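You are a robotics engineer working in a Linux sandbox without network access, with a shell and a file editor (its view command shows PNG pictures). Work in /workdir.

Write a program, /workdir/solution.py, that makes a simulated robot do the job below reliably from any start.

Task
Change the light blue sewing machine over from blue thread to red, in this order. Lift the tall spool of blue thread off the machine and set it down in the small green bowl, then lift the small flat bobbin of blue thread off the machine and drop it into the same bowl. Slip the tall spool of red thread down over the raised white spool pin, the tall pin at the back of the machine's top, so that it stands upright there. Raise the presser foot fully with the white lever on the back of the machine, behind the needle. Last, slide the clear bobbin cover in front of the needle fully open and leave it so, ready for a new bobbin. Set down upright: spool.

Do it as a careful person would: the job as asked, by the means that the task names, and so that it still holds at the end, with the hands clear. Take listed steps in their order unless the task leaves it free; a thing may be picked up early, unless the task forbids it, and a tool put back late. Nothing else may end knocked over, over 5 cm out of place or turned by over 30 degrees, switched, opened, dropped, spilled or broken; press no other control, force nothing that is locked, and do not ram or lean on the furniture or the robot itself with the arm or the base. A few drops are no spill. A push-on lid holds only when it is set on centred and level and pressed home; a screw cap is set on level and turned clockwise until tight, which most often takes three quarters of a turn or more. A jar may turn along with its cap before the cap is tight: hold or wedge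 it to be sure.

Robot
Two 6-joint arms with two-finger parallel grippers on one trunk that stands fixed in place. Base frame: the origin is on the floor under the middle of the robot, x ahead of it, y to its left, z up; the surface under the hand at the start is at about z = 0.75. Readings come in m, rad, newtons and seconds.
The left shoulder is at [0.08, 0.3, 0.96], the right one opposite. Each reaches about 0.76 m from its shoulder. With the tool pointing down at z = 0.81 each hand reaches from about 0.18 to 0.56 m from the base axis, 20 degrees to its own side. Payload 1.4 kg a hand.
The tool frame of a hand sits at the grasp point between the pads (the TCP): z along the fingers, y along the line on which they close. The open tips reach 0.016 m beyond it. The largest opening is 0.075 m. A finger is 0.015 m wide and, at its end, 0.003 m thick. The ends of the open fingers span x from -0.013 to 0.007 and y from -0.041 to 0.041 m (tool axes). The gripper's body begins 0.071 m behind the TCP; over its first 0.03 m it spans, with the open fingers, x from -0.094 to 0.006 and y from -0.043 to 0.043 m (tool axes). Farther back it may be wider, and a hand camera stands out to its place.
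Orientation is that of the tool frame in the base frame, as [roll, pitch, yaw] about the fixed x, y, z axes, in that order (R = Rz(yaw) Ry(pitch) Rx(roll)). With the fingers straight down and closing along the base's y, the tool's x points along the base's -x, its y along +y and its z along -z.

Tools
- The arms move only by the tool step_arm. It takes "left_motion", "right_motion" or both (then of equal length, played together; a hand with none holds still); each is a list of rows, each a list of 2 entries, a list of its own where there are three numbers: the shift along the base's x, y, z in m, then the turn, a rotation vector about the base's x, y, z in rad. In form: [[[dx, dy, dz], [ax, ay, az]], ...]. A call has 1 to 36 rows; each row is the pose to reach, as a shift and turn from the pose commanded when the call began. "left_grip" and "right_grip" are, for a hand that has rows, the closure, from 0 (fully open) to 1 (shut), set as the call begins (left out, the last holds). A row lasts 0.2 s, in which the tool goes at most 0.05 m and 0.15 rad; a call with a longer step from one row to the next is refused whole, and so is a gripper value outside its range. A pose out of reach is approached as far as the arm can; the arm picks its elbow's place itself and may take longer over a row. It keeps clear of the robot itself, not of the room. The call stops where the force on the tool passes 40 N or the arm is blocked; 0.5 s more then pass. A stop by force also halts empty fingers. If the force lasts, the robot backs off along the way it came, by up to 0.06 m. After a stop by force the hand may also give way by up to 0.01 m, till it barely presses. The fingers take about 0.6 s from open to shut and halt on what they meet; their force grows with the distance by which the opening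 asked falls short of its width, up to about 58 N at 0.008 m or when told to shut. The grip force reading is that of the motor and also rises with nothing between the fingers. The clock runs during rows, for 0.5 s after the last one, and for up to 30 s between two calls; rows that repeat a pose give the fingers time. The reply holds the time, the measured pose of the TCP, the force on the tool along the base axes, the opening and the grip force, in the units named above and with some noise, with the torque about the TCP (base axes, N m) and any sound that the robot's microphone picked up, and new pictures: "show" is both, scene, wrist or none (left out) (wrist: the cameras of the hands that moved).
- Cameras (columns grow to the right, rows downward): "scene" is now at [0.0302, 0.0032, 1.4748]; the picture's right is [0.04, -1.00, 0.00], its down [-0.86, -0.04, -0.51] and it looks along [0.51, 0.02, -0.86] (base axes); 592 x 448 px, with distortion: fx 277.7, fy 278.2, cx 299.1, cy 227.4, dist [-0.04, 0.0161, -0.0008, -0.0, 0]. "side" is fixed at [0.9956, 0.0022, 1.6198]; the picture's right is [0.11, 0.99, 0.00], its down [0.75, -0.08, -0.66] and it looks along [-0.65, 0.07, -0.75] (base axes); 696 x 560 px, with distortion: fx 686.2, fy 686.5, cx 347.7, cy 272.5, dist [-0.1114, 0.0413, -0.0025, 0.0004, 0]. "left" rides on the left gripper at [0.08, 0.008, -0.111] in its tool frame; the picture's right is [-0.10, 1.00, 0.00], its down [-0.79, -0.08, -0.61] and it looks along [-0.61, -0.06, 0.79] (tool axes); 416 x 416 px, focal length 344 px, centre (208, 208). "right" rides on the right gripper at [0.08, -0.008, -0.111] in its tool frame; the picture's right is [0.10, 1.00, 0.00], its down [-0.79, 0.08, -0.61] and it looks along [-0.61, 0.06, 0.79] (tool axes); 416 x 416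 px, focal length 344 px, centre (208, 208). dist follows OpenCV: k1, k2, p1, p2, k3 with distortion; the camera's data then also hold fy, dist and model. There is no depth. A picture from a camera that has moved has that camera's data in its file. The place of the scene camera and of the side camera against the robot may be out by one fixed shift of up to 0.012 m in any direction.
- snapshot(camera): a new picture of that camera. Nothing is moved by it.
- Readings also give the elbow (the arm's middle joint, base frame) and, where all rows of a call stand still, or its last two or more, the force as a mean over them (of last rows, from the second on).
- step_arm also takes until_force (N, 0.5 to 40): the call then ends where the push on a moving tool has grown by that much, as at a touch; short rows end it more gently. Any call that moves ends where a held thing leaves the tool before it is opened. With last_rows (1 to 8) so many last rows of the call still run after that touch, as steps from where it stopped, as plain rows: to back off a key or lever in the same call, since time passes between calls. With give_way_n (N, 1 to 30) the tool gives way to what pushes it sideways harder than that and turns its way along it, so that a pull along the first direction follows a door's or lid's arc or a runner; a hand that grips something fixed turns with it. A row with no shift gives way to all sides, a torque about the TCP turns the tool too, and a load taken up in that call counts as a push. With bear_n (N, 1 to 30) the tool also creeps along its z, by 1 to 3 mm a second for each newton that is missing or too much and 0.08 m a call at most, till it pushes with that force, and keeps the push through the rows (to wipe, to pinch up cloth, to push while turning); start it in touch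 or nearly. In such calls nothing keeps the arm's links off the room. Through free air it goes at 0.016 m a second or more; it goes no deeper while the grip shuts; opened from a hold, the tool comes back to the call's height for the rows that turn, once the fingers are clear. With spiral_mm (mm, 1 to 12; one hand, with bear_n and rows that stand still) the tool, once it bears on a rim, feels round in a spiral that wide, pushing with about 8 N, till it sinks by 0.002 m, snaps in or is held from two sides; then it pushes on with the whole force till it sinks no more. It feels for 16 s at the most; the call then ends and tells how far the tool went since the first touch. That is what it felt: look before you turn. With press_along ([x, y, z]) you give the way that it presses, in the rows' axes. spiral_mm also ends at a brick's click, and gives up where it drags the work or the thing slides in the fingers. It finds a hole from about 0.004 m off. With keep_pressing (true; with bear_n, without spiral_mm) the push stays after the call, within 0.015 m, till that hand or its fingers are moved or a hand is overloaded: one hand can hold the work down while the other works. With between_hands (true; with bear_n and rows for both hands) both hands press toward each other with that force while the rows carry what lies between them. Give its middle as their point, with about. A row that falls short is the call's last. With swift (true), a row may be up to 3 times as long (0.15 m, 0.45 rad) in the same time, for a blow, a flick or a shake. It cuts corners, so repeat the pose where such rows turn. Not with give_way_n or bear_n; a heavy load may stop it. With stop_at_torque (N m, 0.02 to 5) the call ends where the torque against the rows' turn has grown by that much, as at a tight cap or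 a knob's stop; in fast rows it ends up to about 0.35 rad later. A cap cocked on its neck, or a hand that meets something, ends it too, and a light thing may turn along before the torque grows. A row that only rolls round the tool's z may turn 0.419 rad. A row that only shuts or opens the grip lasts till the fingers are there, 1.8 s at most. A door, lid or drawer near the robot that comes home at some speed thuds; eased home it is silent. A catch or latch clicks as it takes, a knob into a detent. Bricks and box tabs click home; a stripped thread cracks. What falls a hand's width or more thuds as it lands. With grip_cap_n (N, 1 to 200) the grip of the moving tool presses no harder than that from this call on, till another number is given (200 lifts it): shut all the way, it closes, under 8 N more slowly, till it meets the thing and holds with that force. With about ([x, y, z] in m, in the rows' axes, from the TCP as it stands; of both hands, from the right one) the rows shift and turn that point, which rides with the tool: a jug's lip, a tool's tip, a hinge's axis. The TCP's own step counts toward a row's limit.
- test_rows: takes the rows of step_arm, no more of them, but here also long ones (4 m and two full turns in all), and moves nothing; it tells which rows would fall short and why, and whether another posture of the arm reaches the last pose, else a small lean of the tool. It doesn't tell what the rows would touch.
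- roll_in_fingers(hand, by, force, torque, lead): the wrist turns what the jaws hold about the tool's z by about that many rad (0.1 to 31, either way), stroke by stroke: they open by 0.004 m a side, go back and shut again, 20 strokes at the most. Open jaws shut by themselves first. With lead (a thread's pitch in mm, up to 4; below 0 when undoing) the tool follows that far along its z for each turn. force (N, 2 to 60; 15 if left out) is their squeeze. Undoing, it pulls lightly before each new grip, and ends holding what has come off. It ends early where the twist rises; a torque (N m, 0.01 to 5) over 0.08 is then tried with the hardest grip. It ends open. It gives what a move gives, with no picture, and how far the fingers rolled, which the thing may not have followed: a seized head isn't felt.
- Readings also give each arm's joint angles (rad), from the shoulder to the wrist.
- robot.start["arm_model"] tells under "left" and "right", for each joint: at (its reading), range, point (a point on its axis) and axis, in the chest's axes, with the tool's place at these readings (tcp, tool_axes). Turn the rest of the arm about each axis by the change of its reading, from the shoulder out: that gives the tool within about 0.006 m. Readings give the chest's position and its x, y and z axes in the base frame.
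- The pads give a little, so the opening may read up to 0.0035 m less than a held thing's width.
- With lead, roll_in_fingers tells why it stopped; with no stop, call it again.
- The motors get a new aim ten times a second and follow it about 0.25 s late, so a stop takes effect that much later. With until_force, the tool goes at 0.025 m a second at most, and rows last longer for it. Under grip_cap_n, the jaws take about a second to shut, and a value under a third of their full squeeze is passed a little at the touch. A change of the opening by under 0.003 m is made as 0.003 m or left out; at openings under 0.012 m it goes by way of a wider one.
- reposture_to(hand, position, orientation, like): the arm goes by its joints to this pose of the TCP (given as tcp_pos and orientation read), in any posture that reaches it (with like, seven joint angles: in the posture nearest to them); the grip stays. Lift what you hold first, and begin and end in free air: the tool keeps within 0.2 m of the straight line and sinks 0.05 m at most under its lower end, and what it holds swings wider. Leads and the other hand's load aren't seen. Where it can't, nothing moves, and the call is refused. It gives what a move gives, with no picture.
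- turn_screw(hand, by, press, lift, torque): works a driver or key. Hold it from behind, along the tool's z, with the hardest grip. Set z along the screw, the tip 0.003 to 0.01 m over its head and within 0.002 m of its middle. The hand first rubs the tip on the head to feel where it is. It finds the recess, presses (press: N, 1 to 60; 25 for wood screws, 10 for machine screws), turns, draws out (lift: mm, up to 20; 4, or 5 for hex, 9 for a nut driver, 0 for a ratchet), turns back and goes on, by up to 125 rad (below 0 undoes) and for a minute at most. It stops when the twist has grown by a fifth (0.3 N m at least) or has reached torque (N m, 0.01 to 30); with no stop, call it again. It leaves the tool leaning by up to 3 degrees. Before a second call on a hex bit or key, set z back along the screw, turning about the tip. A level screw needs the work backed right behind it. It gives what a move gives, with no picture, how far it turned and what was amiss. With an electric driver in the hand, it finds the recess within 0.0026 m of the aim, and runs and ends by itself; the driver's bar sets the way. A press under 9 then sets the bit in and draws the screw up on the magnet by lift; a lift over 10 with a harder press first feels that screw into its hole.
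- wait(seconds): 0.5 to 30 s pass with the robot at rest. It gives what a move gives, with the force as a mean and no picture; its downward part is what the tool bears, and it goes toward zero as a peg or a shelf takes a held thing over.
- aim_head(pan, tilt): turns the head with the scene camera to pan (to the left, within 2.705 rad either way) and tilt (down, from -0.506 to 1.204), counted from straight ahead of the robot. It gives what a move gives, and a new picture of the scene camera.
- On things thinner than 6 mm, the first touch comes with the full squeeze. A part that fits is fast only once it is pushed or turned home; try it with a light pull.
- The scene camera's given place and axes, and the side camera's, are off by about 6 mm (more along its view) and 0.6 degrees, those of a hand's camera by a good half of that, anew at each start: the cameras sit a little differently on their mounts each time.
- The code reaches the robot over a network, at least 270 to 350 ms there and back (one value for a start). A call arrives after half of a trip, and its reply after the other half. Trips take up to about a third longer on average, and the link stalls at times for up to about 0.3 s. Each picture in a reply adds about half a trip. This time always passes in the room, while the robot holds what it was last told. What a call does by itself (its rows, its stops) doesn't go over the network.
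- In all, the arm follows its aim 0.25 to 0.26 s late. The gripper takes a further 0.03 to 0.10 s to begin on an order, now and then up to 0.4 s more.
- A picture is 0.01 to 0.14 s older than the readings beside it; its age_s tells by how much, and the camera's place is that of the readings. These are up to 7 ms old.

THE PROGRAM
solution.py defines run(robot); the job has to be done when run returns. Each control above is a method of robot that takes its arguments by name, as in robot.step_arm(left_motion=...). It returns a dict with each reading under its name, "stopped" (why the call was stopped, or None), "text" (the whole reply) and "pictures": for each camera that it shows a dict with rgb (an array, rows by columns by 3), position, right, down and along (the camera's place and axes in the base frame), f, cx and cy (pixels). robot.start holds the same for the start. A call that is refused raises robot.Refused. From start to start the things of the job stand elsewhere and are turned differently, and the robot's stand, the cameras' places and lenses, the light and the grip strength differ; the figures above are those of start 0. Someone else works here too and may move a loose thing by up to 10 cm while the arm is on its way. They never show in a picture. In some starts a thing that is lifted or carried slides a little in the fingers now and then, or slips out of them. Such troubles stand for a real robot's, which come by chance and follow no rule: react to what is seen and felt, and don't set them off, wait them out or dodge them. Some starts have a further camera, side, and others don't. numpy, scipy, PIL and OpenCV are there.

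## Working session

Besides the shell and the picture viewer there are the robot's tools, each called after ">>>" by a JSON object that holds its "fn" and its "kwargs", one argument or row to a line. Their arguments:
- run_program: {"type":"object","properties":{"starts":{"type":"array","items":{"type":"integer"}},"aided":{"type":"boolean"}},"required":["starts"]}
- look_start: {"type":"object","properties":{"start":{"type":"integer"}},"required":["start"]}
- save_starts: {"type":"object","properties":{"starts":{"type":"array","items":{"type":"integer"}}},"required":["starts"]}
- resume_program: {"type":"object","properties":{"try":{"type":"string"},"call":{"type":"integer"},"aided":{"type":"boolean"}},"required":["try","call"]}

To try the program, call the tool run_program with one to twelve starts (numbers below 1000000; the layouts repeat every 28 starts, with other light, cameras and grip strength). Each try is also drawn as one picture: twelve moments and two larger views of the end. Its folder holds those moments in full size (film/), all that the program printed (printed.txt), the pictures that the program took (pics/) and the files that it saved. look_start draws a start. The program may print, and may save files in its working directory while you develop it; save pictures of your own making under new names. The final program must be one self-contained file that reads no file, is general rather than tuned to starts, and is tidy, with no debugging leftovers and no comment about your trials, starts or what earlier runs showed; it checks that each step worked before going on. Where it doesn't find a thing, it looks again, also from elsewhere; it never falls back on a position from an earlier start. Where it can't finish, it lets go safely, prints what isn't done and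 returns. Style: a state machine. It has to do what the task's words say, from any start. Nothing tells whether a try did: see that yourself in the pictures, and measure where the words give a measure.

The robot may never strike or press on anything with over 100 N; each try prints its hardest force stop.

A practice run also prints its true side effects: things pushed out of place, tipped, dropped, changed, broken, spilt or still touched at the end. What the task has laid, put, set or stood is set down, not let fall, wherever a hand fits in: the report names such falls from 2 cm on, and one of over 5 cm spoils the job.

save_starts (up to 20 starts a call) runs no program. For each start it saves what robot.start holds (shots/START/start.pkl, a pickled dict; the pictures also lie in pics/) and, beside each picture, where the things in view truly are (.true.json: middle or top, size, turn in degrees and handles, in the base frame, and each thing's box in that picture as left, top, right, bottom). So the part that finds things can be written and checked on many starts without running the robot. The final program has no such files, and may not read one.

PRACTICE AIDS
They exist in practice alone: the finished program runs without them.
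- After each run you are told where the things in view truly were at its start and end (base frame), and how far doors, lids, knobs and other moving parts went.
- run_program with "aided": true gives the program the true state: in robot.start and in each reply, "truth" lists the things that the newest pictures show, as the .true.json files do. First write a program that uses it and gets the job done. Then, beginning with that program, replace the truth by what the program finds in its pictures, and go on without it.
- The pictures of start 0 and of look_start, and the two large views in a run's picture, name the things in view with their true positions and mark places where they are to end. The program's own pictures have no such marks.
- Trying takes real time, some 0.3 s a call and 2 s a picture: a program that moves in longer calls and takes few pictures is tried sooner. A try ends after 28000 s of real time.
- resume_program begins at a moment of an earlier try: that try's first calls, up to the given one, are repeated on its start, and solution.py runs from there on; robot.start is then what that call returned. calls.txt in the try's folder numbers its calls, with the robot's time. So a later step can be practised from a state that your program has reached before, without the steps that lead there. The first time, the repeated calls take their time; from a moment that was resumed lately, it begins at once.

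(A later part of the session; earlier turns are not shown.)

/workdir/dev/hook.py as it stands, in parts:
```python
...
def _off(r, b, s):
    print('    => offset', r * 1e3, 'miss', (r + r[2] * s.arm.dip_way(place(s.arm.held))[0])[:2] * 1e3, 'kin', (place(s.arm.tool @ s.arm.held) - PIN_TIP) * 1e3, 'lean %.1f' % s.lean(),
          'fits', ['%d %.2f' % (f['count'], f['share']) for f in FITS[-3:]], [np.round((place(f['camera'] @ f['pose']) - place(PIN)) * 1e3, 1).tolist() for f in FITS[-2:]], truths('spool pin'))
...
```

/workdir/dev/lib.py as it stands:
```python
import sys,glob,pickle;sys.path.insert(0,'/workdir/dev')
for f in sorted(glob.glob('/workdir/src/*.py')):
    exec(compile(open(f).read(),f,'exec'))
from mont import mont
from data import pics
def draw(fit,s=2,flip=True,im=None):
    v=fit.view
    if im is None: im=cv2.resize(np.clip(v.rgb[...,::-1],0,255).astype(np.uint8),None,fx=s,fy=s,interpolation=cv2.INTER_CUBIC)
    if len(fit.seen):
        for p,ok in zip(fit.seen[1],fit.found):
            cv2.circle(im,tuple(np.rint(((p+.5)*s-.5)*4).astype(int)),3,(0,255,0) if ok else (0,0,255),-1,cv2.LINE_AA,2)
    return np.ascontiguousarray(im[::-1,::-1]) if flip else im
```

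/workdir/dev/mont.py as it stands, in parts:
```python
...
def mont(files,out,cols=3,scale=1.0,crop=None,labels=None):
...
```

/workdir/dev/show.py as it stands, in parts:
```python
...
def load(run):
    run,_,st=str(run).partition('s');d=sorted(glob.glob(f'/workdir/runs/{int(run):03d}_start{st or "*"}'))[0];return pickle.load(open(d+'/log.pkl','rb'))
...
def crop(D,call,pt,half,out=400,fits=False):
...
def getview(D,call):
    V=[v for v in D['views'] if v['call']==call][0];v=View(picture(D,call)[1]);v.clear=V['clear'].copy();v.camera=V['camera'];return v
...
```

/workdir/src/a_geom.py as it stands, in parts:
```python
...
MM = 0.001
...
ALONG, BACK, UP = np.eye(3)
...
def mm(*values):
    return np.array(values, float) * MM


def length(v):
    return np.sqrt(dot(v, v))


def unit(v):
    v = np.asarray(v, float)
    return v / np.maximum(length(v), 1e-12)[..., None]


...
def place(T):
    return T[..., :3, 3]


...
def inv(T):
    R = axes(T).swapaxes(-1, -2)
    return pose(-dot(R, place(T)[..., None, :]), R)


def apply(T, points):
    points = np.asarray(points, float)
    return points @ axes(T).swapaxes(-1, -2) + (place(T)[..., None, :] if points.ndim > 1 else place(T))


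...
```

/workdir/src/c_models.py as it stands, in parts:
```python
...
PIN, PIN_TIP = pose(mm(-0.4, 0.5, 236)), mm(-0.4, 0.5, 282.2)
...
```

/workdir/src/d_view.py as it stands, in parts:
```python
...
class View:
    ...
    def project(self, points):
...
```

```bash
cd /workdir/dev; for s in 34 43; do grep -n "=> offset\|missed" ../runs/027_start$s/out.txt | sed "s/\[('spool pin', /pin /" | cut -c1-210; done; for s in 47 51 30 33 36 39 41; do echo $s $(grep -c "=> offset" ../runs/027_start$s/out.txt) $(grep "=> offset" ../runs/027_start$s/out.txt | tail -2 | sed 's/kin.*lean/lean/; s/fits.*//; s/=> offset//'); done
```

```text
123:    => offset [-1.1 -0.2 11.3] miss [0.5 0. ] kin [-1.3  0.4 11.6] lean 0.6 fits ['45 1.00', '19 0.53', '30 0.75'] [[-0.4, 0.2, 0.6], [-0.2, -0.4, 0.0]] pin 0.032)]
127:    => offset [-1.1 -1.8 -7.4] miss [-1.9 -1.9] kin [-0.5  0.6 -7.5] lean 1.6 fits ['35 0.97', '57 0.80', '23 0.57'] [[-0.3, 0.4, -0.8], [0.6, 1.2, 0.1]] pin 0.032)]
128:SLIP_ON_PIN: the spool missed the pin
137:    => offset [-3.7 -1.1 16.9] miss [-1.2 -0.7] kin [-3.4 -0.7 17.2] lean 0.1 fits ['28 0.78', '10 0.43', '29 0.74'] [[0.4, -0.2, -0.0], [-0.3, -0.5, 0.0]] pin 0.032)]
141:    => offset [-0.8 -0.3 15.8] miss [1.5 0. ] kin [-0.9  0.2 17.4] lean 0.3 fits ['29 0.81', '17 0.61', '29 0.72'] [[-0.2, 0.0, 2.5], [-0.2, -0.4, 0.0]] pin 0.032)]
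145:    => offset [-2.2 -0.6 14.8] miss [-0.1 -0.2] kin [-2.1 -0.4 15.3] lean 0.3 fits ['30 0.83', '13 0.45', '28 0.68'] [[-0.1, -0.0, 1.6], [-0.2, -0.3, 0.0]] pin 0.032)]
149:    => offset [ 0.4  0.2 -5.1] miss [-0.2  0.1] kin [ 0.4  0.4 -4.5] lean 1.9 fits ['25 0.69', '41 0.61', '22 0.55'] [[-0.0, 0.0, 0.6], [-0.3, -0.4, -0.1]] pin 0.032)]
134:    => offset [-2.7  0.4 14.1] miss [-0.7  0.9] kin [-2.8 -0.1 14.2] lean 0.4 fits ['37 0.90', '27 0.68', '32 0.78'] [[0.2, -0.0, -0.6], [-0.2, -0.6, 0.0]] pin 0.032)]
138:    => offset [-2.7 -0.1 18.4] miss [0.  0.6] kin [-2.8 -0.9 18.6] lean 0.0 fits ['38 0.90', '20 0.65', '30 0.75'] [[0.3, -0.1, -0.9], [-0.2, -0.6, -0.0]] pin 0.032)]
142:    => offset [-2.3 -1.6 19.2] miss [ 0.6 -0.9] kin [-1.8 -1.3 18.9] lean 0.2 fits ['37 0.90', '21 0.70', '23 0.56'] [[0.4, -0.1, -1.2], [0.3, 0.6, -0.0]] pin 0.032)]
146:    => offset [-0.  -1.8 11.1] miss [ 1.5 -1.4] kin [ 0.4 -2.2 11.5] lean 0.1 fits ['40 0.95', '40 0.87', '14 0.34'] [[0.7, 0.0, -0.5], [0.2, 0.4, -0.0]] pin 0.032)]
150:    => offset [-2.3 -0.7 14.8] miss [-0.2 -0.2] kin [-2.5 -1.2 14.7] lean 0.5 fits ['37 0.90', '27 0.69', '31 0.78'] [[0.1, 0.1, -0.8], [-0.2, -0.5, 0.0]] pin 0.032)]
154:    => offset [-1.2 -2.2 -4. ] miss [-1.6 -2.3] kin [-0.6 -0.8 -4.3] lean 1.9 fits ['28 1.00', '72 0.97', '23 0.57'] [[0.5, 0.8, -1.2], [0.6, 1.2, 0.0]] pin 0.032)]
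155:SLIP_ON_PIN: the spool missed the pin
164:    => offset [-1.8  0.1 10.9] miss [-0.3  0.5] kin [-1.8 -0.5 11.6] lean 0.4 fits ['41 0.95', '35 0.76', '23 0.57'] [[0.5, 0.1, -0.3], [-0.3, -0.5, 0.0]] pin 0.032)]
168:    => offset [-2.2 -1.9 16.7] miss [ 0.2 -1.3] kin [-2.4 -2.  17.1] lean 0.0 fits ['37 0.90', '23 0.66', '35 0.88'] [[-0.0, 0.1, -0.5], [-0.3, -0.3, 0.0]] pin 0.032)]
172:    => offset [-2.   0.4 22.1] miss [1.3 1.2] kin [-2.4  0.7 20.7] lean 0.4 fits ['23 0.62', '16 0.59', '29 0.72'] [[-0.3, 0.2, -0.1], [-0.3, -0.3, -0.0]] pin 0.032)]
176:    => offset [-2.7 -1.3 16.1] miss [-0.4 -0.7] kin [-2.9 -1.5 16.5] lean 0.1 fits ['37 0.90', '25 0.68', '26 0.65'] [[0.0, 0.1, -0.7], [-0.3, -0.4, -0.0]] pin 0.032)]
180:    => offset [-2.8 -0.3 14.2] miss [-0.8  0.1] kin [-2.7 -0.9 14.1] lean 0.3 fits ['30 0.77', '28 0.70', '21 0.53'] [[0.5, -0.1, -0.8], [-0.3, -0.5, -0.0]] pin 0.032)]
184:    => offset [-1.7 -0.5 17.1] miss [0.7 0.1] kin [-1.9 -0.9 15.4] lean 0.2 fits ['25 0.68', '23 0.62', '23 0.57'] [[0.1, 0.1, -0.6], [-0.3, -0.5, -0.0]] pin 0.032)]
188:    => offset [-2.2 -0.6 16.9] miss [0.3 0. ] kin [-2.1 -0.9 17.2] lean 0.2 fits ['35 0.83', '19 0.58', '23 0.57'] [[0.3, -0.1, -0.6], [-0.3, -0.5, -0.0]] pin 0.032)]
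192:    => offset [ 0.4  0.3 -3.1] miss [0.1 0.2] kin [ 0.2 -0.4 -3. ] lean 1.6 fits ['29 1.00', '71 0.95', '24 0.60'] [[0.6, 0.7, -0.1], [-0.4, -0.6, -0.3]] pin 0.032)]
47 3 [-1.8 0.7 18.2] miss [ 0.4 -0.5] lean 0.1 [ 0. -0.4 -4.5] miss [-0.4 -0.1] lean 1.8
51 7 [-1.7 0.8 18. ] miss [ 0.4 -0.2] lean 0.2 [ 0.1 -0.3 -5.7] miss [-0.4 -0.1] lean 1.5
30 11 [-1.9 0.7 15.7] miss [ 0. -0.3] lean 0.1 [-0.5 0. -3.1] miss [-0.8 0.2] lean 1.5
33 2 [-2.2 0.2 16. ] miss [0.1 0.5] lean 0.1 [ 0.8 1. -4.6] miss [0.3 1. ] lean 1.9
36 12 [-1.5 1.2 12.9] miss [0.1 0.4] lean 0.3 [ 1.5 -0.3 -2.5] miss [ 1.3 -0.2] lean 1.4
39 13 [-1.8 1.7 16.8] miss [0.1 0.5] lean 0.2 [ 0.9 0.5 -3. ] miss [0.6 0.7] lean 1.6
41 3 [-2.4 1.5 17.9] miss [-0.1 0.4] lean 0.3 [-0.2 0.7 -5. ] miss [-0.7 0.9] lean 1.8
```

```bash
cd /workdir/dev; cat > /tmp/t.py <<'E'
from show import *
import re
ims=[];lab=[]
for run,sel in (('27s43',(0,3,5)),('27s34',(0,1)),('27s36',(-2,-1)),('27s51',(-2,)),('27s39',(-2,-1))):
    d='/workdir/runs/027_start'+run[3:];L=open(d+'/out.txt').read().split('\n')
    calls=[int(re.search(r'#(\d+)',L[i-2]).group(1)) for i,l in enumerate(L) if '=> offset' in l]
    D=load(run)
    for k in sel:
        c=calls[k];V=[v for v in D['views'] if v['call']==c][0];v=getview(D,c);pt=PIN_TIP+mm(0,0,-2);half=42;out=340
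        im=crop(D,c,pt,half,out);u=v.project(apply(inv(v.camera),pt));h=half*MM/length(apply(inv(v.camera),pt))*344
        for f in D['fits']:
            if f['call']==c and 'body' not in f['names'] and np.allclose(f['camera'],V['camera']):
                for px,ok in zip(f['pixels'],f['found']): cv2.circle(im,tuple(np.rint((u+h-px)*out/2/h).astype(int)),1,(0,255,0) if ok else (0,0,255),-1)
        ims.append(im);lab.append('%s %d'%(run,c))
mont(ims,'/tmp/m.png',5,1,labels=lab)
E
python < /tmp/t.py
```

```text
(no output)
```

View /tmp/m.png

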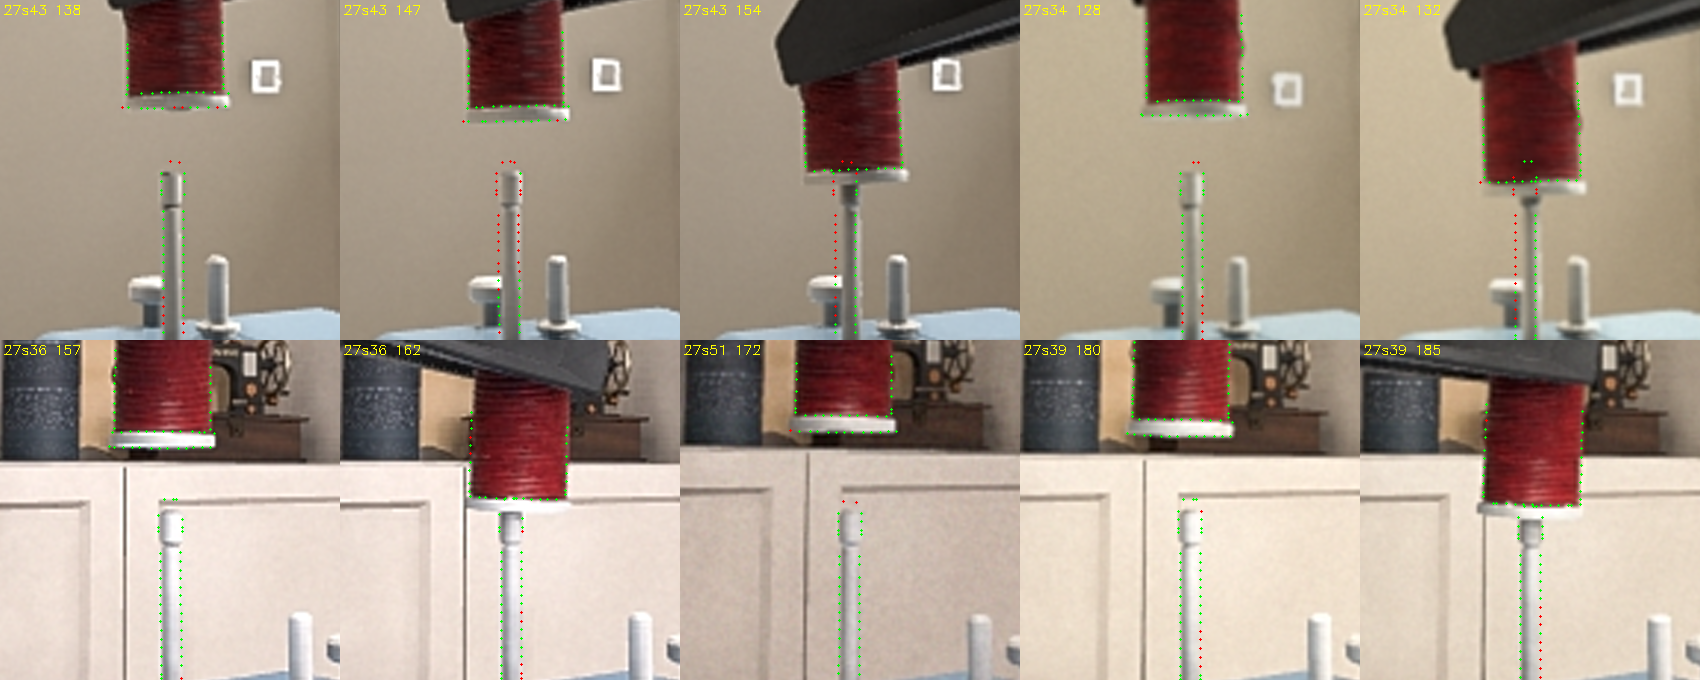

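```bash
cd /workdir/dev; cat > /tmp/t.py <<'E'
from show import *
ims=[]
for run,c in (('25s19',284),('25s19',286),('25s19',295),('27s43',147),('27s43',146),('27s36',157),('27s36',156),('27s51',172)):
    D=load(run);v=getview(D,c);s=unit((PIN_TIP-place(v.camera))*[1,1,0]);ex=np.cross(s,UP)
    a,b=np.meshgrid(np.arange(-8,8,1/13),np.arange(50,-2,-1/13))
    P=place(PIN)+(a[...,None]*ex+b[...,None]*UP)*MM
    u=v.project(apply(inv(v.camera),P.reshape(-1,3))).reshape(a.shape+(2,)).astype(np.float32)
    im=cv2.remap(v.rgb[...,::-1].astype(np.uint8),u,None,cv2.INTER_CUBIC)
    for z in range(0,50,2):
        for x in (-3,-2,0,2,3): cv2.circle(im,(int((x+8)*13),int((50-z)*13)),1,(0,0,255),-1)
        cv2.putText(im,str(z),(0,int((50-z)*13)+4),0,.35,(0,0,255))
    ims.append(im);print(run,c,(place(v.camera)-PIN_TIP)*1e3)
mont(ims,'/tmp/m.png',8,1)
E
python < /tmp/t.py
```

```text
25s19 284 [-143.39272514 -204.35959313  -26.95938675]
25s19 286 [-124.07282092   54.96077675   -2.93172609]
25s19 295 [-122.86349022   53.24703767   -1.4770938 ]
27s43 147 [-226.18729726  105.97130388    6.37413019]
27s43 146 [ -55.40672922 -116.54648999  -12.4129676 ]
27s36 157 [-143.4963579  -205.65377438    5.43287769]
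27s36 156 [-101.84522361   67.05829103   -4.71979797]
27s51 172 [-142.63689119 -205.43968393    9.26453557]
```

View /tmp/m.png

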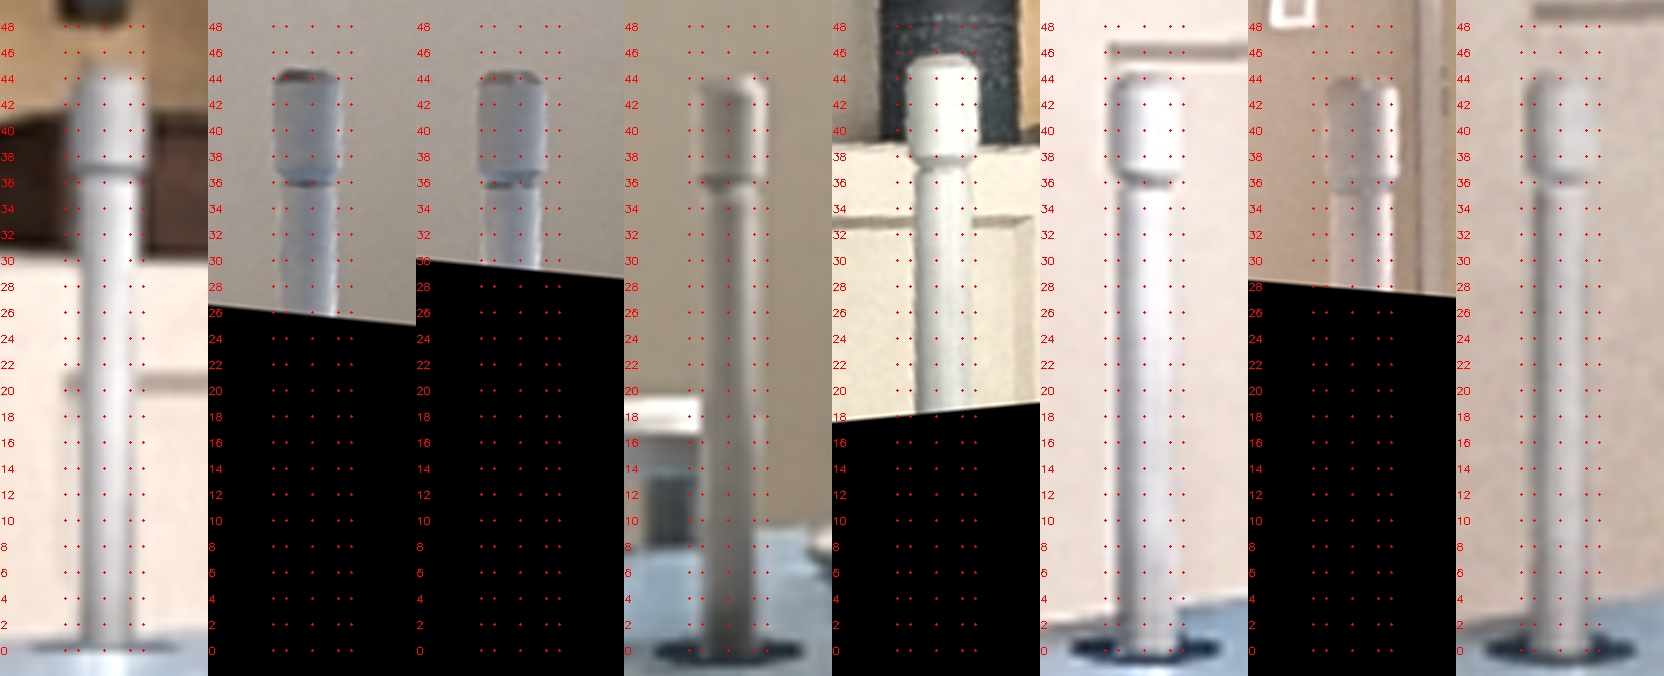

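```bash
cd /workdir && wc -l src/*.py && cat src/a_geom.py src/b_shapes.py src/c_models.py
```

```text
  139 src/a_geom.py
  150 src/b_shapes.py
  209 src/c_models.py
  183 src/d_view.py
  155 src/e_chain.py
  111 src/f_room.py
  342 src/g_arm.py
  125 src/h_find.py
   41 src/i_plan.py
  437 src/j_job.py
 1892 total
"""Change a sewing machine over from blue thread to red.

The arms' readings are some degrees off, so each arm is calibrated against the machine itself: a model of the
machine's edges is fitted to the hand camera's pictures. All work is planned in the machine's frame, whose origin lies
on the table under the spool pin, with x toward the handwheel, y toward the machine's back and z up.
The job itself is the state machine at the end of the file.
"""
import itertools
from collections import Counter, namedtuple
from enum import Enum

import cv2
import numpy as np
from scipy.spatial.transform import Rotation

MM = 0.001
DEGREE = np.pi / 180
ALONG, BACK, UP = np.eye(3)


# ---------------------------------------------------------------- geometry
# A pose is a 4x4 matrix. A twist is (shift, turn) about the origin of its frame. Most helpers also take stacks.

def mm(*values):
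    return np.array(values, float) * MM


def length(v):
    return np.sqrt(dot(v, v))


def unit(v):
    v = np.asarray(v, float)
    return v / np.maximum(length(v), 1e-12)[..., None]


def dot(a, b):
    return np.einsum('...i,...i', a, b)


def skew(v):
    return np.cross(np.eye(3), np.asarray(v, float)[..., None, :])


def rotm(v):
    K, half_turns = skew(v), length(v)[..., None, None] / np.pi
    return np.eye(3) + np.sinc(half_turns) * K + 0.5 * np.sinc(half_turns / 2) ** 2 * (K @ K)


def rotv(R):
    return Rotation.from_matrix(R.reshape(-1, 3, 3)).as_rotvec().reshape(R.shape[:-1])


def nearest_rotation(M):
    u, _, vt = np.linalg.svd(M)
    return u @ vt


def pose(position=(0, 0, 0), R=np.eye(3)):
    T = np.zeros(np.broadcast_shapes(np.shape(position)[:-1], R.shape[:-2]) + (4, 4))
    T[..., :3, :3], T[..., :3, 3], T[..., 3, 3] = R, position, 1
    return T


def place(T):
    return T[..., :3, 3]


def axes(T):
    return T[..., :3, :3]


def inv(T):
    R = axes(T).swapaxes(-1, -2)
    return pose(-dot(R, place(T)[..., None, :]), R)


def apply(T, points):
    points = np.asarray(points, float)
    return points @ axes(T).swapaxes(-1, -2) + (place(T)[..., None, :] if points.ndim > 1 else place(T))


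def shifted(T, shift):
    return pose(place(T) + shift, axes(T))


def twist_pose(d):
    return pose(d[..., :3], rotm(d[..., 3:]))


def pose_twist(T):
    return np.concatenate([place(T), rotv(axes(T))], -1)


def difference(A, B):
    """The shift and the turn, along the outer frame's axes, that take pose B to pose A."""
    return np.concatenate([place(A) - place(B), rotv(axes(A) @ axes(B).swapaxes(-1, -2))], -1)


def between(A, B, shares):
    step = np.outer(shares, difference(B, A))
    return pose(place(A) + step[:, :3], rotm(step[:, 3:]) @ axes(A))


def spread(shift, turn):
    """Covariance of a twist from standard deviations in mm and degrees."""
    return np.diag(np.r_[np.ones(3) * shift * MM, np.ones(3) * turn * DEGREE] ** 2 + 1e-14)


def carried(covariance, T):
    """The covariance of a twist in the frame T, as one in the frame that T is given in."""
    A = np.block([[axes(T), skew(place(T)) @ axes(T)], [np.zeros((3, 3)), axes(T)]])
    return A @ covariance @ A.T


def level(heading):
    """The level direction of this heading in degrees."""
    heading = np.radians(heading)
    return np.stack([np.cos(heading), np.sin(heading), 0 * heading], -1)


def heading_of(v):
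    return np.degrees(np.arctan2(v[..., 1], v[..., 0]))


def turned(degrees, axis=UP):
    return pose(R=rotm(np.multiply.outer(np.radians(degrees), axis)))


def hand_pose(position, heading, pitch, roll=0.0):
    """Tool pose with the fingers pointing along `heading` and `pitch` degrees below level."""
    return pose(position) @ turned(heading) @ turned(np.add(pitch, 90), BACK) @ turned(roll)


def grid(*ranges):
    """All combinations of the values, as one array for each range."""
    return np.array(list(itertools.product(*ranges)), float).T


# ---------------------------------------------------------------- shapes
# Things are found by their edges. Each edge names the colour mix that rises when one leaves the thing across it.

LIGHTER, DARKER, LESS_BLUE, BLUER, LESS_RED, LESS_NAVY, WARMER, ANY_CHANGE = range(8)
COLOUR_MIX = np.array([[.35, .45, .2], [-.35, -.45, -.2], [1, 0, -1], [-1, 0, 1], [-.8, 1, 0], [.4, .6, -.8],
                       [1, .3, -.6], [.2, .3, .5]], np.float32)


class Shape:
    """Edge samples of a rigid thing, given in mm in its own frame."""

    GRAZING = 0.2                                    # a face that is turned to the eye by less than this shows nothing

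    def __init__(self):
        self.parts = []

    def _add(self, name, mix, painted, centre, tangent, face1, face2, radius):
        centre = np.atleast_2d(centre) * MM
        vectors = [np.broadcast_to(unit(v), centre.shape) for v in (tangent, face1, face2)]
        numbers = [np.broadcast_to(v, len(centre)) for v in (radius * MM, mix, painted, name)]
        self.parts.append([centre] + vectors + numbers)

    def ridge(self, name, mix, centre, tangent, face1, face2, radius=0.0):
        """A rounded edge between two faces; it shows where it lies on the outline."""
        self._add(name, mix, False, centre, tangent, face1, face2, radius)

    def mark(self, name, mix, centre, outward, face):
        """A change of colour on a face; it shows where the face does."""
        self._add(name, mix, True, centre, np.cross(face, outward), face, outward, 0.0)

    def line(self, name, mix, start, end, outward, face, step=0.7):
        """A straight edge that shows wherever `face` does."""
        self._add(name, mix, True, along(start, end, step), np.subtract(end, start), face, outward, 0.0)

    def rod(self, name, mix, start, end, radius, step=1.0):
        """The two sides of a round bar."""
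        axis = unit(np.subtract(end, start))
        a = unit(np.cross(axis, [0.6, 0.64, 0.48]))
        faces = [a, np.cross(axis, a), -a, -np.cross(axis, a), a]
        for face1, face2 in zip(faces, faces[1:]):
            self.ridge(name, mix, along(start, end, step), axis, face1, face2, radius)

    def rim(self, name, mix, centre, face, radius):
        """The round end of a bar."""
        out = fan(face, radius)
        self.ridge(name, mix, centre + radius * out, np.cross(face, out), face, out)

    def lathe(self, name, mix, profile):
        """A body of revolution about z; the profile of (radius, z) runs from the bottom round to the top."""
        ways = unit(np.diff(profile, axis=0))
        for (radius, z), before, after in zip(profile[1:], ways, ways[1:]):
            out = fan(UP, radius)
            self.ridge(name, mix, radius * out + z * UP, np.cross(UP, out),
                       before[1] * out - before[0] * UP, after[1] * out - after[0] * UP)

    def block(self, name, mix, frame, halves, rounding):
        """A box with rounded edges about the pose `frame`."""
        ways = axes(frame).T
        spans = ways * (np.array(halves) - rounding)[:, None]
        for i, a, b in itertools.product(range(3), (-1, 1), (-1, 1)):
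            middle = place(frame) / MM + a * spans[i - 1] + b * spans[i - 2]
            self.ridge(name, mix, along(middle - spans[i], middle + spans[i], 0.8), ways[i],
                       a * ways[i - 1], b * ways[i - 2], rounding)

    def disc(self, name, mix, centre, face, radius):
        out = fan(face, radius)
        self.mark(name, mix, centre + radius * out, out, face)

    def band(self, name, mix, centre, outward, radius):
        """A change of colour round a bar."""
        out = fan(outward, radius)
        self.mark(name, mix, centre + radius * out, outward, out)

    def panel(self, name, mix, corners, face, step=1.5):
        corners = np.array(corners, float)
        for a, b in zip(corners, np.roll(corners, -1, 0)):
            self.mark(name, mix, along(a, b, step), (a + b) / 2 - corners.mean(0), face)

    def slab(self, name, mix, profile, front, back, rounding):
        """A profile in x and z, drawn out from y = front(points) to y = back, with its edges rounded."""
        points, normals, corners = rounded_outline(profile)
        tangents, radius = np.cross(normals, [0, 1, 0]), rounding(points)
        for y, side in ((front(points), -1), (back, 1)):
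            centre = points - radius[:, None] * normals
            centre[:, 1] = y - side * radius
            self.ridge(name, mix, centre, tangents, normals, [0, side, 0], radius)
        for centre, face1, face2, bend in corners:
            ends = [centre + [0, y, 0] for y in (front(centre[None])[0] + 4, back - 4)]
            self.ridge(name, mix, along(*ends, 2.0), [0, 1, 0], face1, face2, bend)

    def done(self):
        (self.centre, self.tangent, self.face1, self.face2,
         self.radius, self.mix, self.painted, self.name) = map(np.concatenate, zip(*self.parts))
        return self

    def outline(self, eye):
        """Every sample's place and outward direction as seen from `eye`, and whether it shows."""
        to_eye = unit(eye - self.centre)
        distance = np.linalg.norm(eye - self.centre, axis=1)
        lean = self.radius / distance
        seen1, seen2 = dot(self.face1, to_eye) - lean, dot(self.face2, to_eye) - lean
        out = unit(np.cross(self.tangent, to_eye))
        out *= np.where(dot(out, self.face1 + self.face2) < 0, -1, 1)[:, None]
        points = self.centre + self.radius[:, None] * (out + lean[:, None] * to_eye)
        out = np.where(self.painted[:, None], self.face2, out)
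        shows = np.where(self.painted, seen1 > self.GRAZING, seen1 * seen2 < 0)
        return points, out, shows

    def edges(self, eye):
        """Indices, places, outward directions and colour mixes of the samples that show."""
        points, out, shows = self.outline(eye)
        index = np.flatnonzero(shows)
        return index, points[index], out[index], self.mix[index]


def along(start, end, step):
    start, end = np.asarray(start, float), np.asarray(end, float)
    count = max(1, int(np.linalg.norm(end - start) / step + 0.37))
    return start + np.outer((np.arange(count) + 0.5) / count, end - start)


def fan(axis, radius):
    """Directions all round an axis, about a millimetre apart at this radius."""
    a = unit(np.cross(axis, [0.6, 0.64, 0.48]))
    turn = np.linspace(0, 2 * np.pi, int(np.clip(6.1 * radius, 16, 120)), endpoint=False)
    return np.outer(np.cos(turn), a) + np.outer(np.sin(turn), np.cross(unit(axis), a))


def rounded_outline(profile):
    """Samples of an anticlockwise polygon of (x, z, corner radius): points, normals and the convex corners."""
    vertices = np.array([[x, 0, z] for x, z, _ in profile], float)
    ways = unit(np.roll(vertices, -1, 0) - vertices)
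    faces = np.cross([0, 1, 0], ways)
    arcs, corners = [], []
    for i, (_, _, bend) in enumerate(profile):
        side = np.sign(faces[i] @ ways[i - 1])
        centre = vertices[i] - side * bend * (faces[i - 1] + faces[i]) / (1 + faces[i - 1] @ faces[i])
        normals = unit(along(faces[i - 1], faces[i], 1.7 / bend))
        arcs.append((centre + side * bend * faces[i - 1], centre + side * bend * normals, normals,
                     centre + side * bend * faces[i]))
        if side > 0:
            corners.append((centre, faces[i - 1], faces[i], bend))
    points, normals = [], []
    for i, (_, arc, arc_normals, end) in enumerate(arcs):
        straight = along(end, arcs[(i + 1) % len(arcs)][0], 2.0)
        points += [arc, straight]
        normals += [arc_normals, np.tile(faces[i], (len(straight), 1))]
    return np.concatenate(points), np.concatenate(normals), corners


# ---------------------------------------------------------------- the things

class Machine(Shape):
    """The sewing machine's outline and markings, without the parts of it that hide one another."""

    BODY = [(56.8, 30, 3), (58.4, 235.8, 11.2), (-196.9, 235.8, 13.6), (-197.4, 150.7, 59.3), (-187.5, 125.9, 14.3),
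            (-110.8, 125.9, 8.9), (-109.5, 161.8, 14.5), (-29.7, 161.8, 17.5), (-29.7, 67, 21.3), (-213.7, 67, 4),
            (-213.7, 25.2, 17.8), (-105.9, 25.2, 1), (-105.9, 30, 1)]
    BASE = [(59.6, 2.8, 2.5), (59.6, 40.4, 3), (-107.4, 40.4, 3), (-107.4, 12.7, 1), (-207.5, 12.7, 3),
            (-207.5, 2.8, 2.5)]
    SCREWS = [(-173.1, 199.5), (-63, 199.5), (36.9, 199.5), (16.4, 89.6), (-163.5, 45.4)]
    FRONT, REAR, BASE_FRONT, BASE_REAR = -78.9, 18.9, -82.4, 22.4
    DIAL, DIAL_RADIUS = np.array([-77.2, -92.5, 197.9]), 24.8
    AIR, IN_BODY, IN_BASE, IN_DIAL = range(4)

    def __init__(self):
        super().__init__()
        self.slab('body', LESS_BLUE, self.BODY, self.front, self.REAR,
                  lambda p: np.where((p[:, 2] < 80) & (p[:, 0] < 0), 4.2, 5.5))
        self.slab('base', WARMER, self.BASE, lambda p: np.full(len(p), self.BASE_FRONT), self.BASE_REAR,
                  lambda p: np.full(len(p), 2.0))
        for y, face in ((self.FRONT, -BACK), (self.REAR, BACK)):
            self.mark('joint', LIGHTER, along((-102, y, 40.8), (50, y, 40.8), 2), UP, face)
        for x, z in self.SCREWS:
            self.disc('screw', BLUER, (x, self.REAR, z), BACK, 2.8)
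        for name, mix, face, y, (x0, x1, z0, z1) in (('label', BLUER, BACK, 19.2, (-10.4, 39.6, 118.4, 140.6)),
                                                     ('slot', LIGHTER, BACK, 18.9, (-153.9, -144.3, 139.4, 161.5)),
                                                     ('plate', LIGHTER, -BACK, -79.1, (-43.2, 47.5, 186.5, 208.4))):
            self.panel(name, mix, [(x0, y, z0), (x1, y, z0), (x1, y, z1), (x0, y, z1)], face)
        self.rim('dial', BLUER, self.DIAL, -BACK, self.DIAL_RADIUS)
        self.rim('dial', BLUER, self.DIAL + 12.6 * BACK, BACK, self.DIAL_RADIUS)
        self.disc('well', LIGHTER, (-148.3, -52, 64.2), UP, 12.3)
        self.done()
        self.section = np.zeros((320, 300), np.uint8)
        for kind, profile in ((self.IN_BODY, self.BODY), (self.IN_BASE, self.BASE)):
            cv2.fillPoly(self.section, [np.int32(np.rint(rounded_outline(profile)[0][:, [2, 0]] + [0, 230]))], kind)

    def front(self, p):
        return self.FRONT + 0.4 * np.maximum(169.2 - p[:, 2], 0) * ((p[:, 0] < -90) & (p[:, 2] > 100))

    def solid(self, points):
        """Which part of the machine each point lies in."""
        p = points.reshape(-1, 3) / MM
        x, y, z = p.T
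        kind = self.section[np.clip(np.rint(x + 230).astype(int), 0, 319), np.clip(np.rint(z).astype(int), 0, 299)]
        kind = kind * np.where(kind == self.IN_BODY, (y > self.front(p)) & (y < self.REAR),
                               (y > self.BASE_FRONT) & (y < self.BASE_REAR))
        in_dial = np.hypot(x - self.DIAL[0], z - self.DIAL[2]) < self.DIAL_RADIUS - 1
        kind[in_dial & (y > self.DIAL[1] + 2) & (y < self.FRONT)] = self.IN_DIAL
        return kind.reshape(points.shape[:-1])

    def hides(self, points, eye):
        ray = np.arange(6, 280, 6)[:, None] * MM * unit(eye - points)[:, None]
        return self.solid(points[:, None] + ray).any(1)

    def edges(self, eye):
        index, points, out, mix = super().edges(eye)
        name, painted = self.name[index], self.painted[index]
        off = np.where(painted[:, None], 4 * self.face1[index] + np.outer(name == 'joint', 2 * UP), 1.5 * out)
        start = points + off * MM
        hidden = self.hides(start, eye) | (self.solid(start) != self.AIR) & (name != 'dial') & ~painted
        behind = self.solid(start[:, None] - np.arange(6, 280, 6)[:, None] * MM * unit(eye - points)[:, None])
        behind = behind[np.arange(len(index)), (behind != self.AIR).argmax(1)] * ~painted
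        mix = np.where((name == 'body') & (behind == self.IN_BASE), DARKER, mix)
        faint = np.where(name == 'body', np.isin(behind, (self.IN_BODY, self.IN_DIAL)),
                         (name == 'base') & ((behind != self.AIR) | (points[:, 2] < 5 * MM)))
        keep = ~hidden & ~faint
        return index[keep], points[keep], out[keep], mix[keep]


MACHINE = Machine()

# A finger's outline as the hand camera sees it, in the tool frame, with y counted outward from the pad.
FINGER_OUTLINE = np.array([(-43.6, 0, -39.8), (-31, 0, -20.8), (-17.3, 0, 1), (-4.6, 0, 15.2), (6.3, 0, 15.2),
                           (6.3, 2.7, 15.2), (8.9, 5.9, -15.1), (8.9, 19.2, -46.8)])


def on_finger(points, side, gap):
    return (np.asarray(points, float) + [0, gap / MM / 2, 0]) * [1, side, 1]


def fingers_shape(gap):
    shape = Shape()
    for side in (-1, 1):
        corners = on_finger(FINGER_OUTLINE, side, gap)
        outwards = [(-1, 0, .5)] * 3 + [-side * BACK, UP, side * BACK, side * BACK]
        for a, b, outward in zip(corners, corners[1:], outwards):
            shape.line('finger', LIGHTER, a, b, outward, (.6, 0, -.8))
    return shape.done()


TOP, MIDDLE = 236 * MM, mm(-80, -30, 164)
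PIN, PIN_TIP = pose(mm(-0.4, 0.5, 236)), mm(-0.4, 0.5, 282.2)
WINDER = pose(mm(19.2, -23.1, 240))
KNOB = pose(mm(41, -19.7, 236))
THREAD_GUIDE = (-150, -118), (-12, 10), (236, 252)
BOWL_FLOOR = 7 * MM
BOWL_WALL = np.array([(0, 4), (24, 4), (40, 11), (52, 26), (58, 44)], float)
BOWL_OUTSIDE = np.array([(28, 4), (40, 9), (49, 17), (55, 27), (58.5, 38), (59.3, 44.5), (58, 46), (55, 46)])


def pin_shape():
    shape = Shape()
    shape.rod('shaft', ANY_CHANGE, 4 * UP, 35 * UP, 2.4)
    shape.rod('cap', ANY_CHANGE, 38 * UP, 44 * UP, 2.85)
    shape.rim('cap', ANY_CHANGE, 46.2 * UP, UP, 1.5)
    return shape.done()


def lever_shape():
    """The lever's paddle, without the end that joins the stem."""
    shape = Shape()
    shape.block('paddle', ANY_CHANGE, pose(mm(0, 32.2, -19.3)) @ turned(-37, ALONG), (8.3, 8.2, 2.6), 1.0)
    shape.parts = [part for part in shape.parts if part[0][:, 1].max() > 32 * MM]
    return shape.done()


def lip_shape():
    shape = Shape()
    shape.block('lip', ANY_CHANGE, pose(mm(0, 0, -2.4)), (20.2, 1.4, 2.35), 0.3)
    return shape.done()


# A moving part: its pose when shut, the twist that opens it, and how its surroundings may differ from it.
Part = namedtuple('Part', 'shape shut travel mixes')
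LEVER = Part(lever_shape(), pose(mm(-149, 16, 150)), np.r_[0, 0, 0, 55 * DEGREE * ALONG], [BLUER])
COVER = Part(lip_shape(), pose(mm(-147.3, -80.5, 66.4)), np.r_[-34 * MM * BACK, 0, 0, 0], [LIGHTER, BLUER])
BARE_PIN = pin_shape()
FINGERTIP = mm(6.3, 0, 15.2)


class Thing:
    """A loose, round thing. Its frame lies in the middle of its foot. `profile` outlines its coloured part in mm."""

    def __init__(self, name, colour, shape, profile, radius, height):
        self.name, self.colour, self.shape = name, colour, shape.done()
        self.radius, self.height, self.middle = radius * MM, height * MM, height * MM / 2 * UP
        self.skin = np.concatenate([r * fan(UP, 5) + z * UP for r, z in profile]) * MM
        self.rests = [pose()]

    def patch(self, eye):
        """Points that span the coloured part as it shows from `eye`."""
        return self.skin

    def solid(self, foot):
        return post(foot, self.radius / MM, self.height / MM)


class Bowl(Thing):
    def __init__(self):
        shape = Shape()
        shape.lathe('wall', ANY_CHANGE, BOWL_OUTSIDE)
        super().__init__('bowl', 'green', shape, BOWL_OUTSIDE, 60, 46)

    def solid(self, foot):
        return dish(foot)


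class Winding(Shape):
    """The outline of the thread on a reel. The flange that is nearer to the eye covers a part of it."""

    GRAZING = 0.08

    def __init__(self, mix, wound, low, high, radius, bore):
        super().__init__()
        self.ends, self.reach = mm(low, high), radius * MM
        self.rod('side', mix, (low + 0.7) * UP, (high - 0.7) * UP, wound)
        for height, outward in ((low, -UP), (high, UP)):
            self.band('end', mix, height * UP, outward, wound)
            self.band('flange', mix, height * UP, outward, radius)
        if bore:
            self.disc('underside', LIGHTER, (0, 0, 0), -UP, bore)
            self.rim('underside', ANY_CHANGE, (0, 0, 0), -UP, radius)

    def edges(self, eye):
        index, points, out, mix = super().edges(eye)
        height = np.clip(eye[2], *self.ends)
        passing = points + (eye - points) * ((height - points[:, 2]) / (eye[2] - points[:, 2]))[:, None]
        shows = np.select([self.name[index] == 'flange', self.name[index] == 'underside'],
                          [np.isclose(points[:, 2], height), eye[2] < 0], length(passing[:, :2]) > self.reach)
        return index[shows], points[shows], out[shows], mix[shows]


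class Reel(Thing):
    """Thread wound between two flanges. It stands on one of them or lies on its side.

    Each of its `holds` gives a height on its axis and how far beyond the TCP that point lies in the fingers.
    """

    def __init__(self, name, colour, wound, low, high, radius, height, bore, opening, pitches, holds):
        shape = Winding({'blue': LESS_NAVY, 'red': LESS_RED}[colour], wound, low, high, radius, bore)
        super().__init__(name, colour, shape, [(wound, low), (wound, high)], radius, height)
        self.rests += list(pose(self.radius * UP) @ turned(np.arange(0, 180, 15)) @ turned(90, BACK) @ pose(-self.middle))
        self.opening = opening * MM
        pitch, level_held, depth = np.array([(pitch, *hold) for pitch in pitches for hold in holds], float).T
        self.grips = hand_pose(np.outer(level_held * MM, UP), 0, pitch) @ pose(np.outer(-depth * MM, UP) - MM * ALONG)
        self.insecurity = (depth / 8) ** 2 + np.maximum(depth - 11, 0)

    def patch(self, eye):
        return self.skin[dot(unit(self.skin * [1, 1, 0]), unit(eye - self.skin)) > -0.1]


BOWL = Bowl()
BOBBIN = Reel('blue bobbin', 'blue', 8.85, 1.5, 9.9, 10, 11.5, None, 34, range(0, 90, 6),
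              [(7.5, 6), (10, 6), (7, 9), (9.5, 9), (8, 11)])
BLUE_SPOOL, RED_SPOOL = (Reel(f'{colour} spool', colour, 11.8, 3.1, 41.1, 13, 44, 4, 44,
                              [*range(0, 24, 4), 24, 25, 26, 27, 28, 30, *range(33, 62, 4)],
                              [(22, 7), (28, 0), (34, 0), (36, 6), (39, 10), (42, 14)]) for colour in ('blue', 'red'))
```

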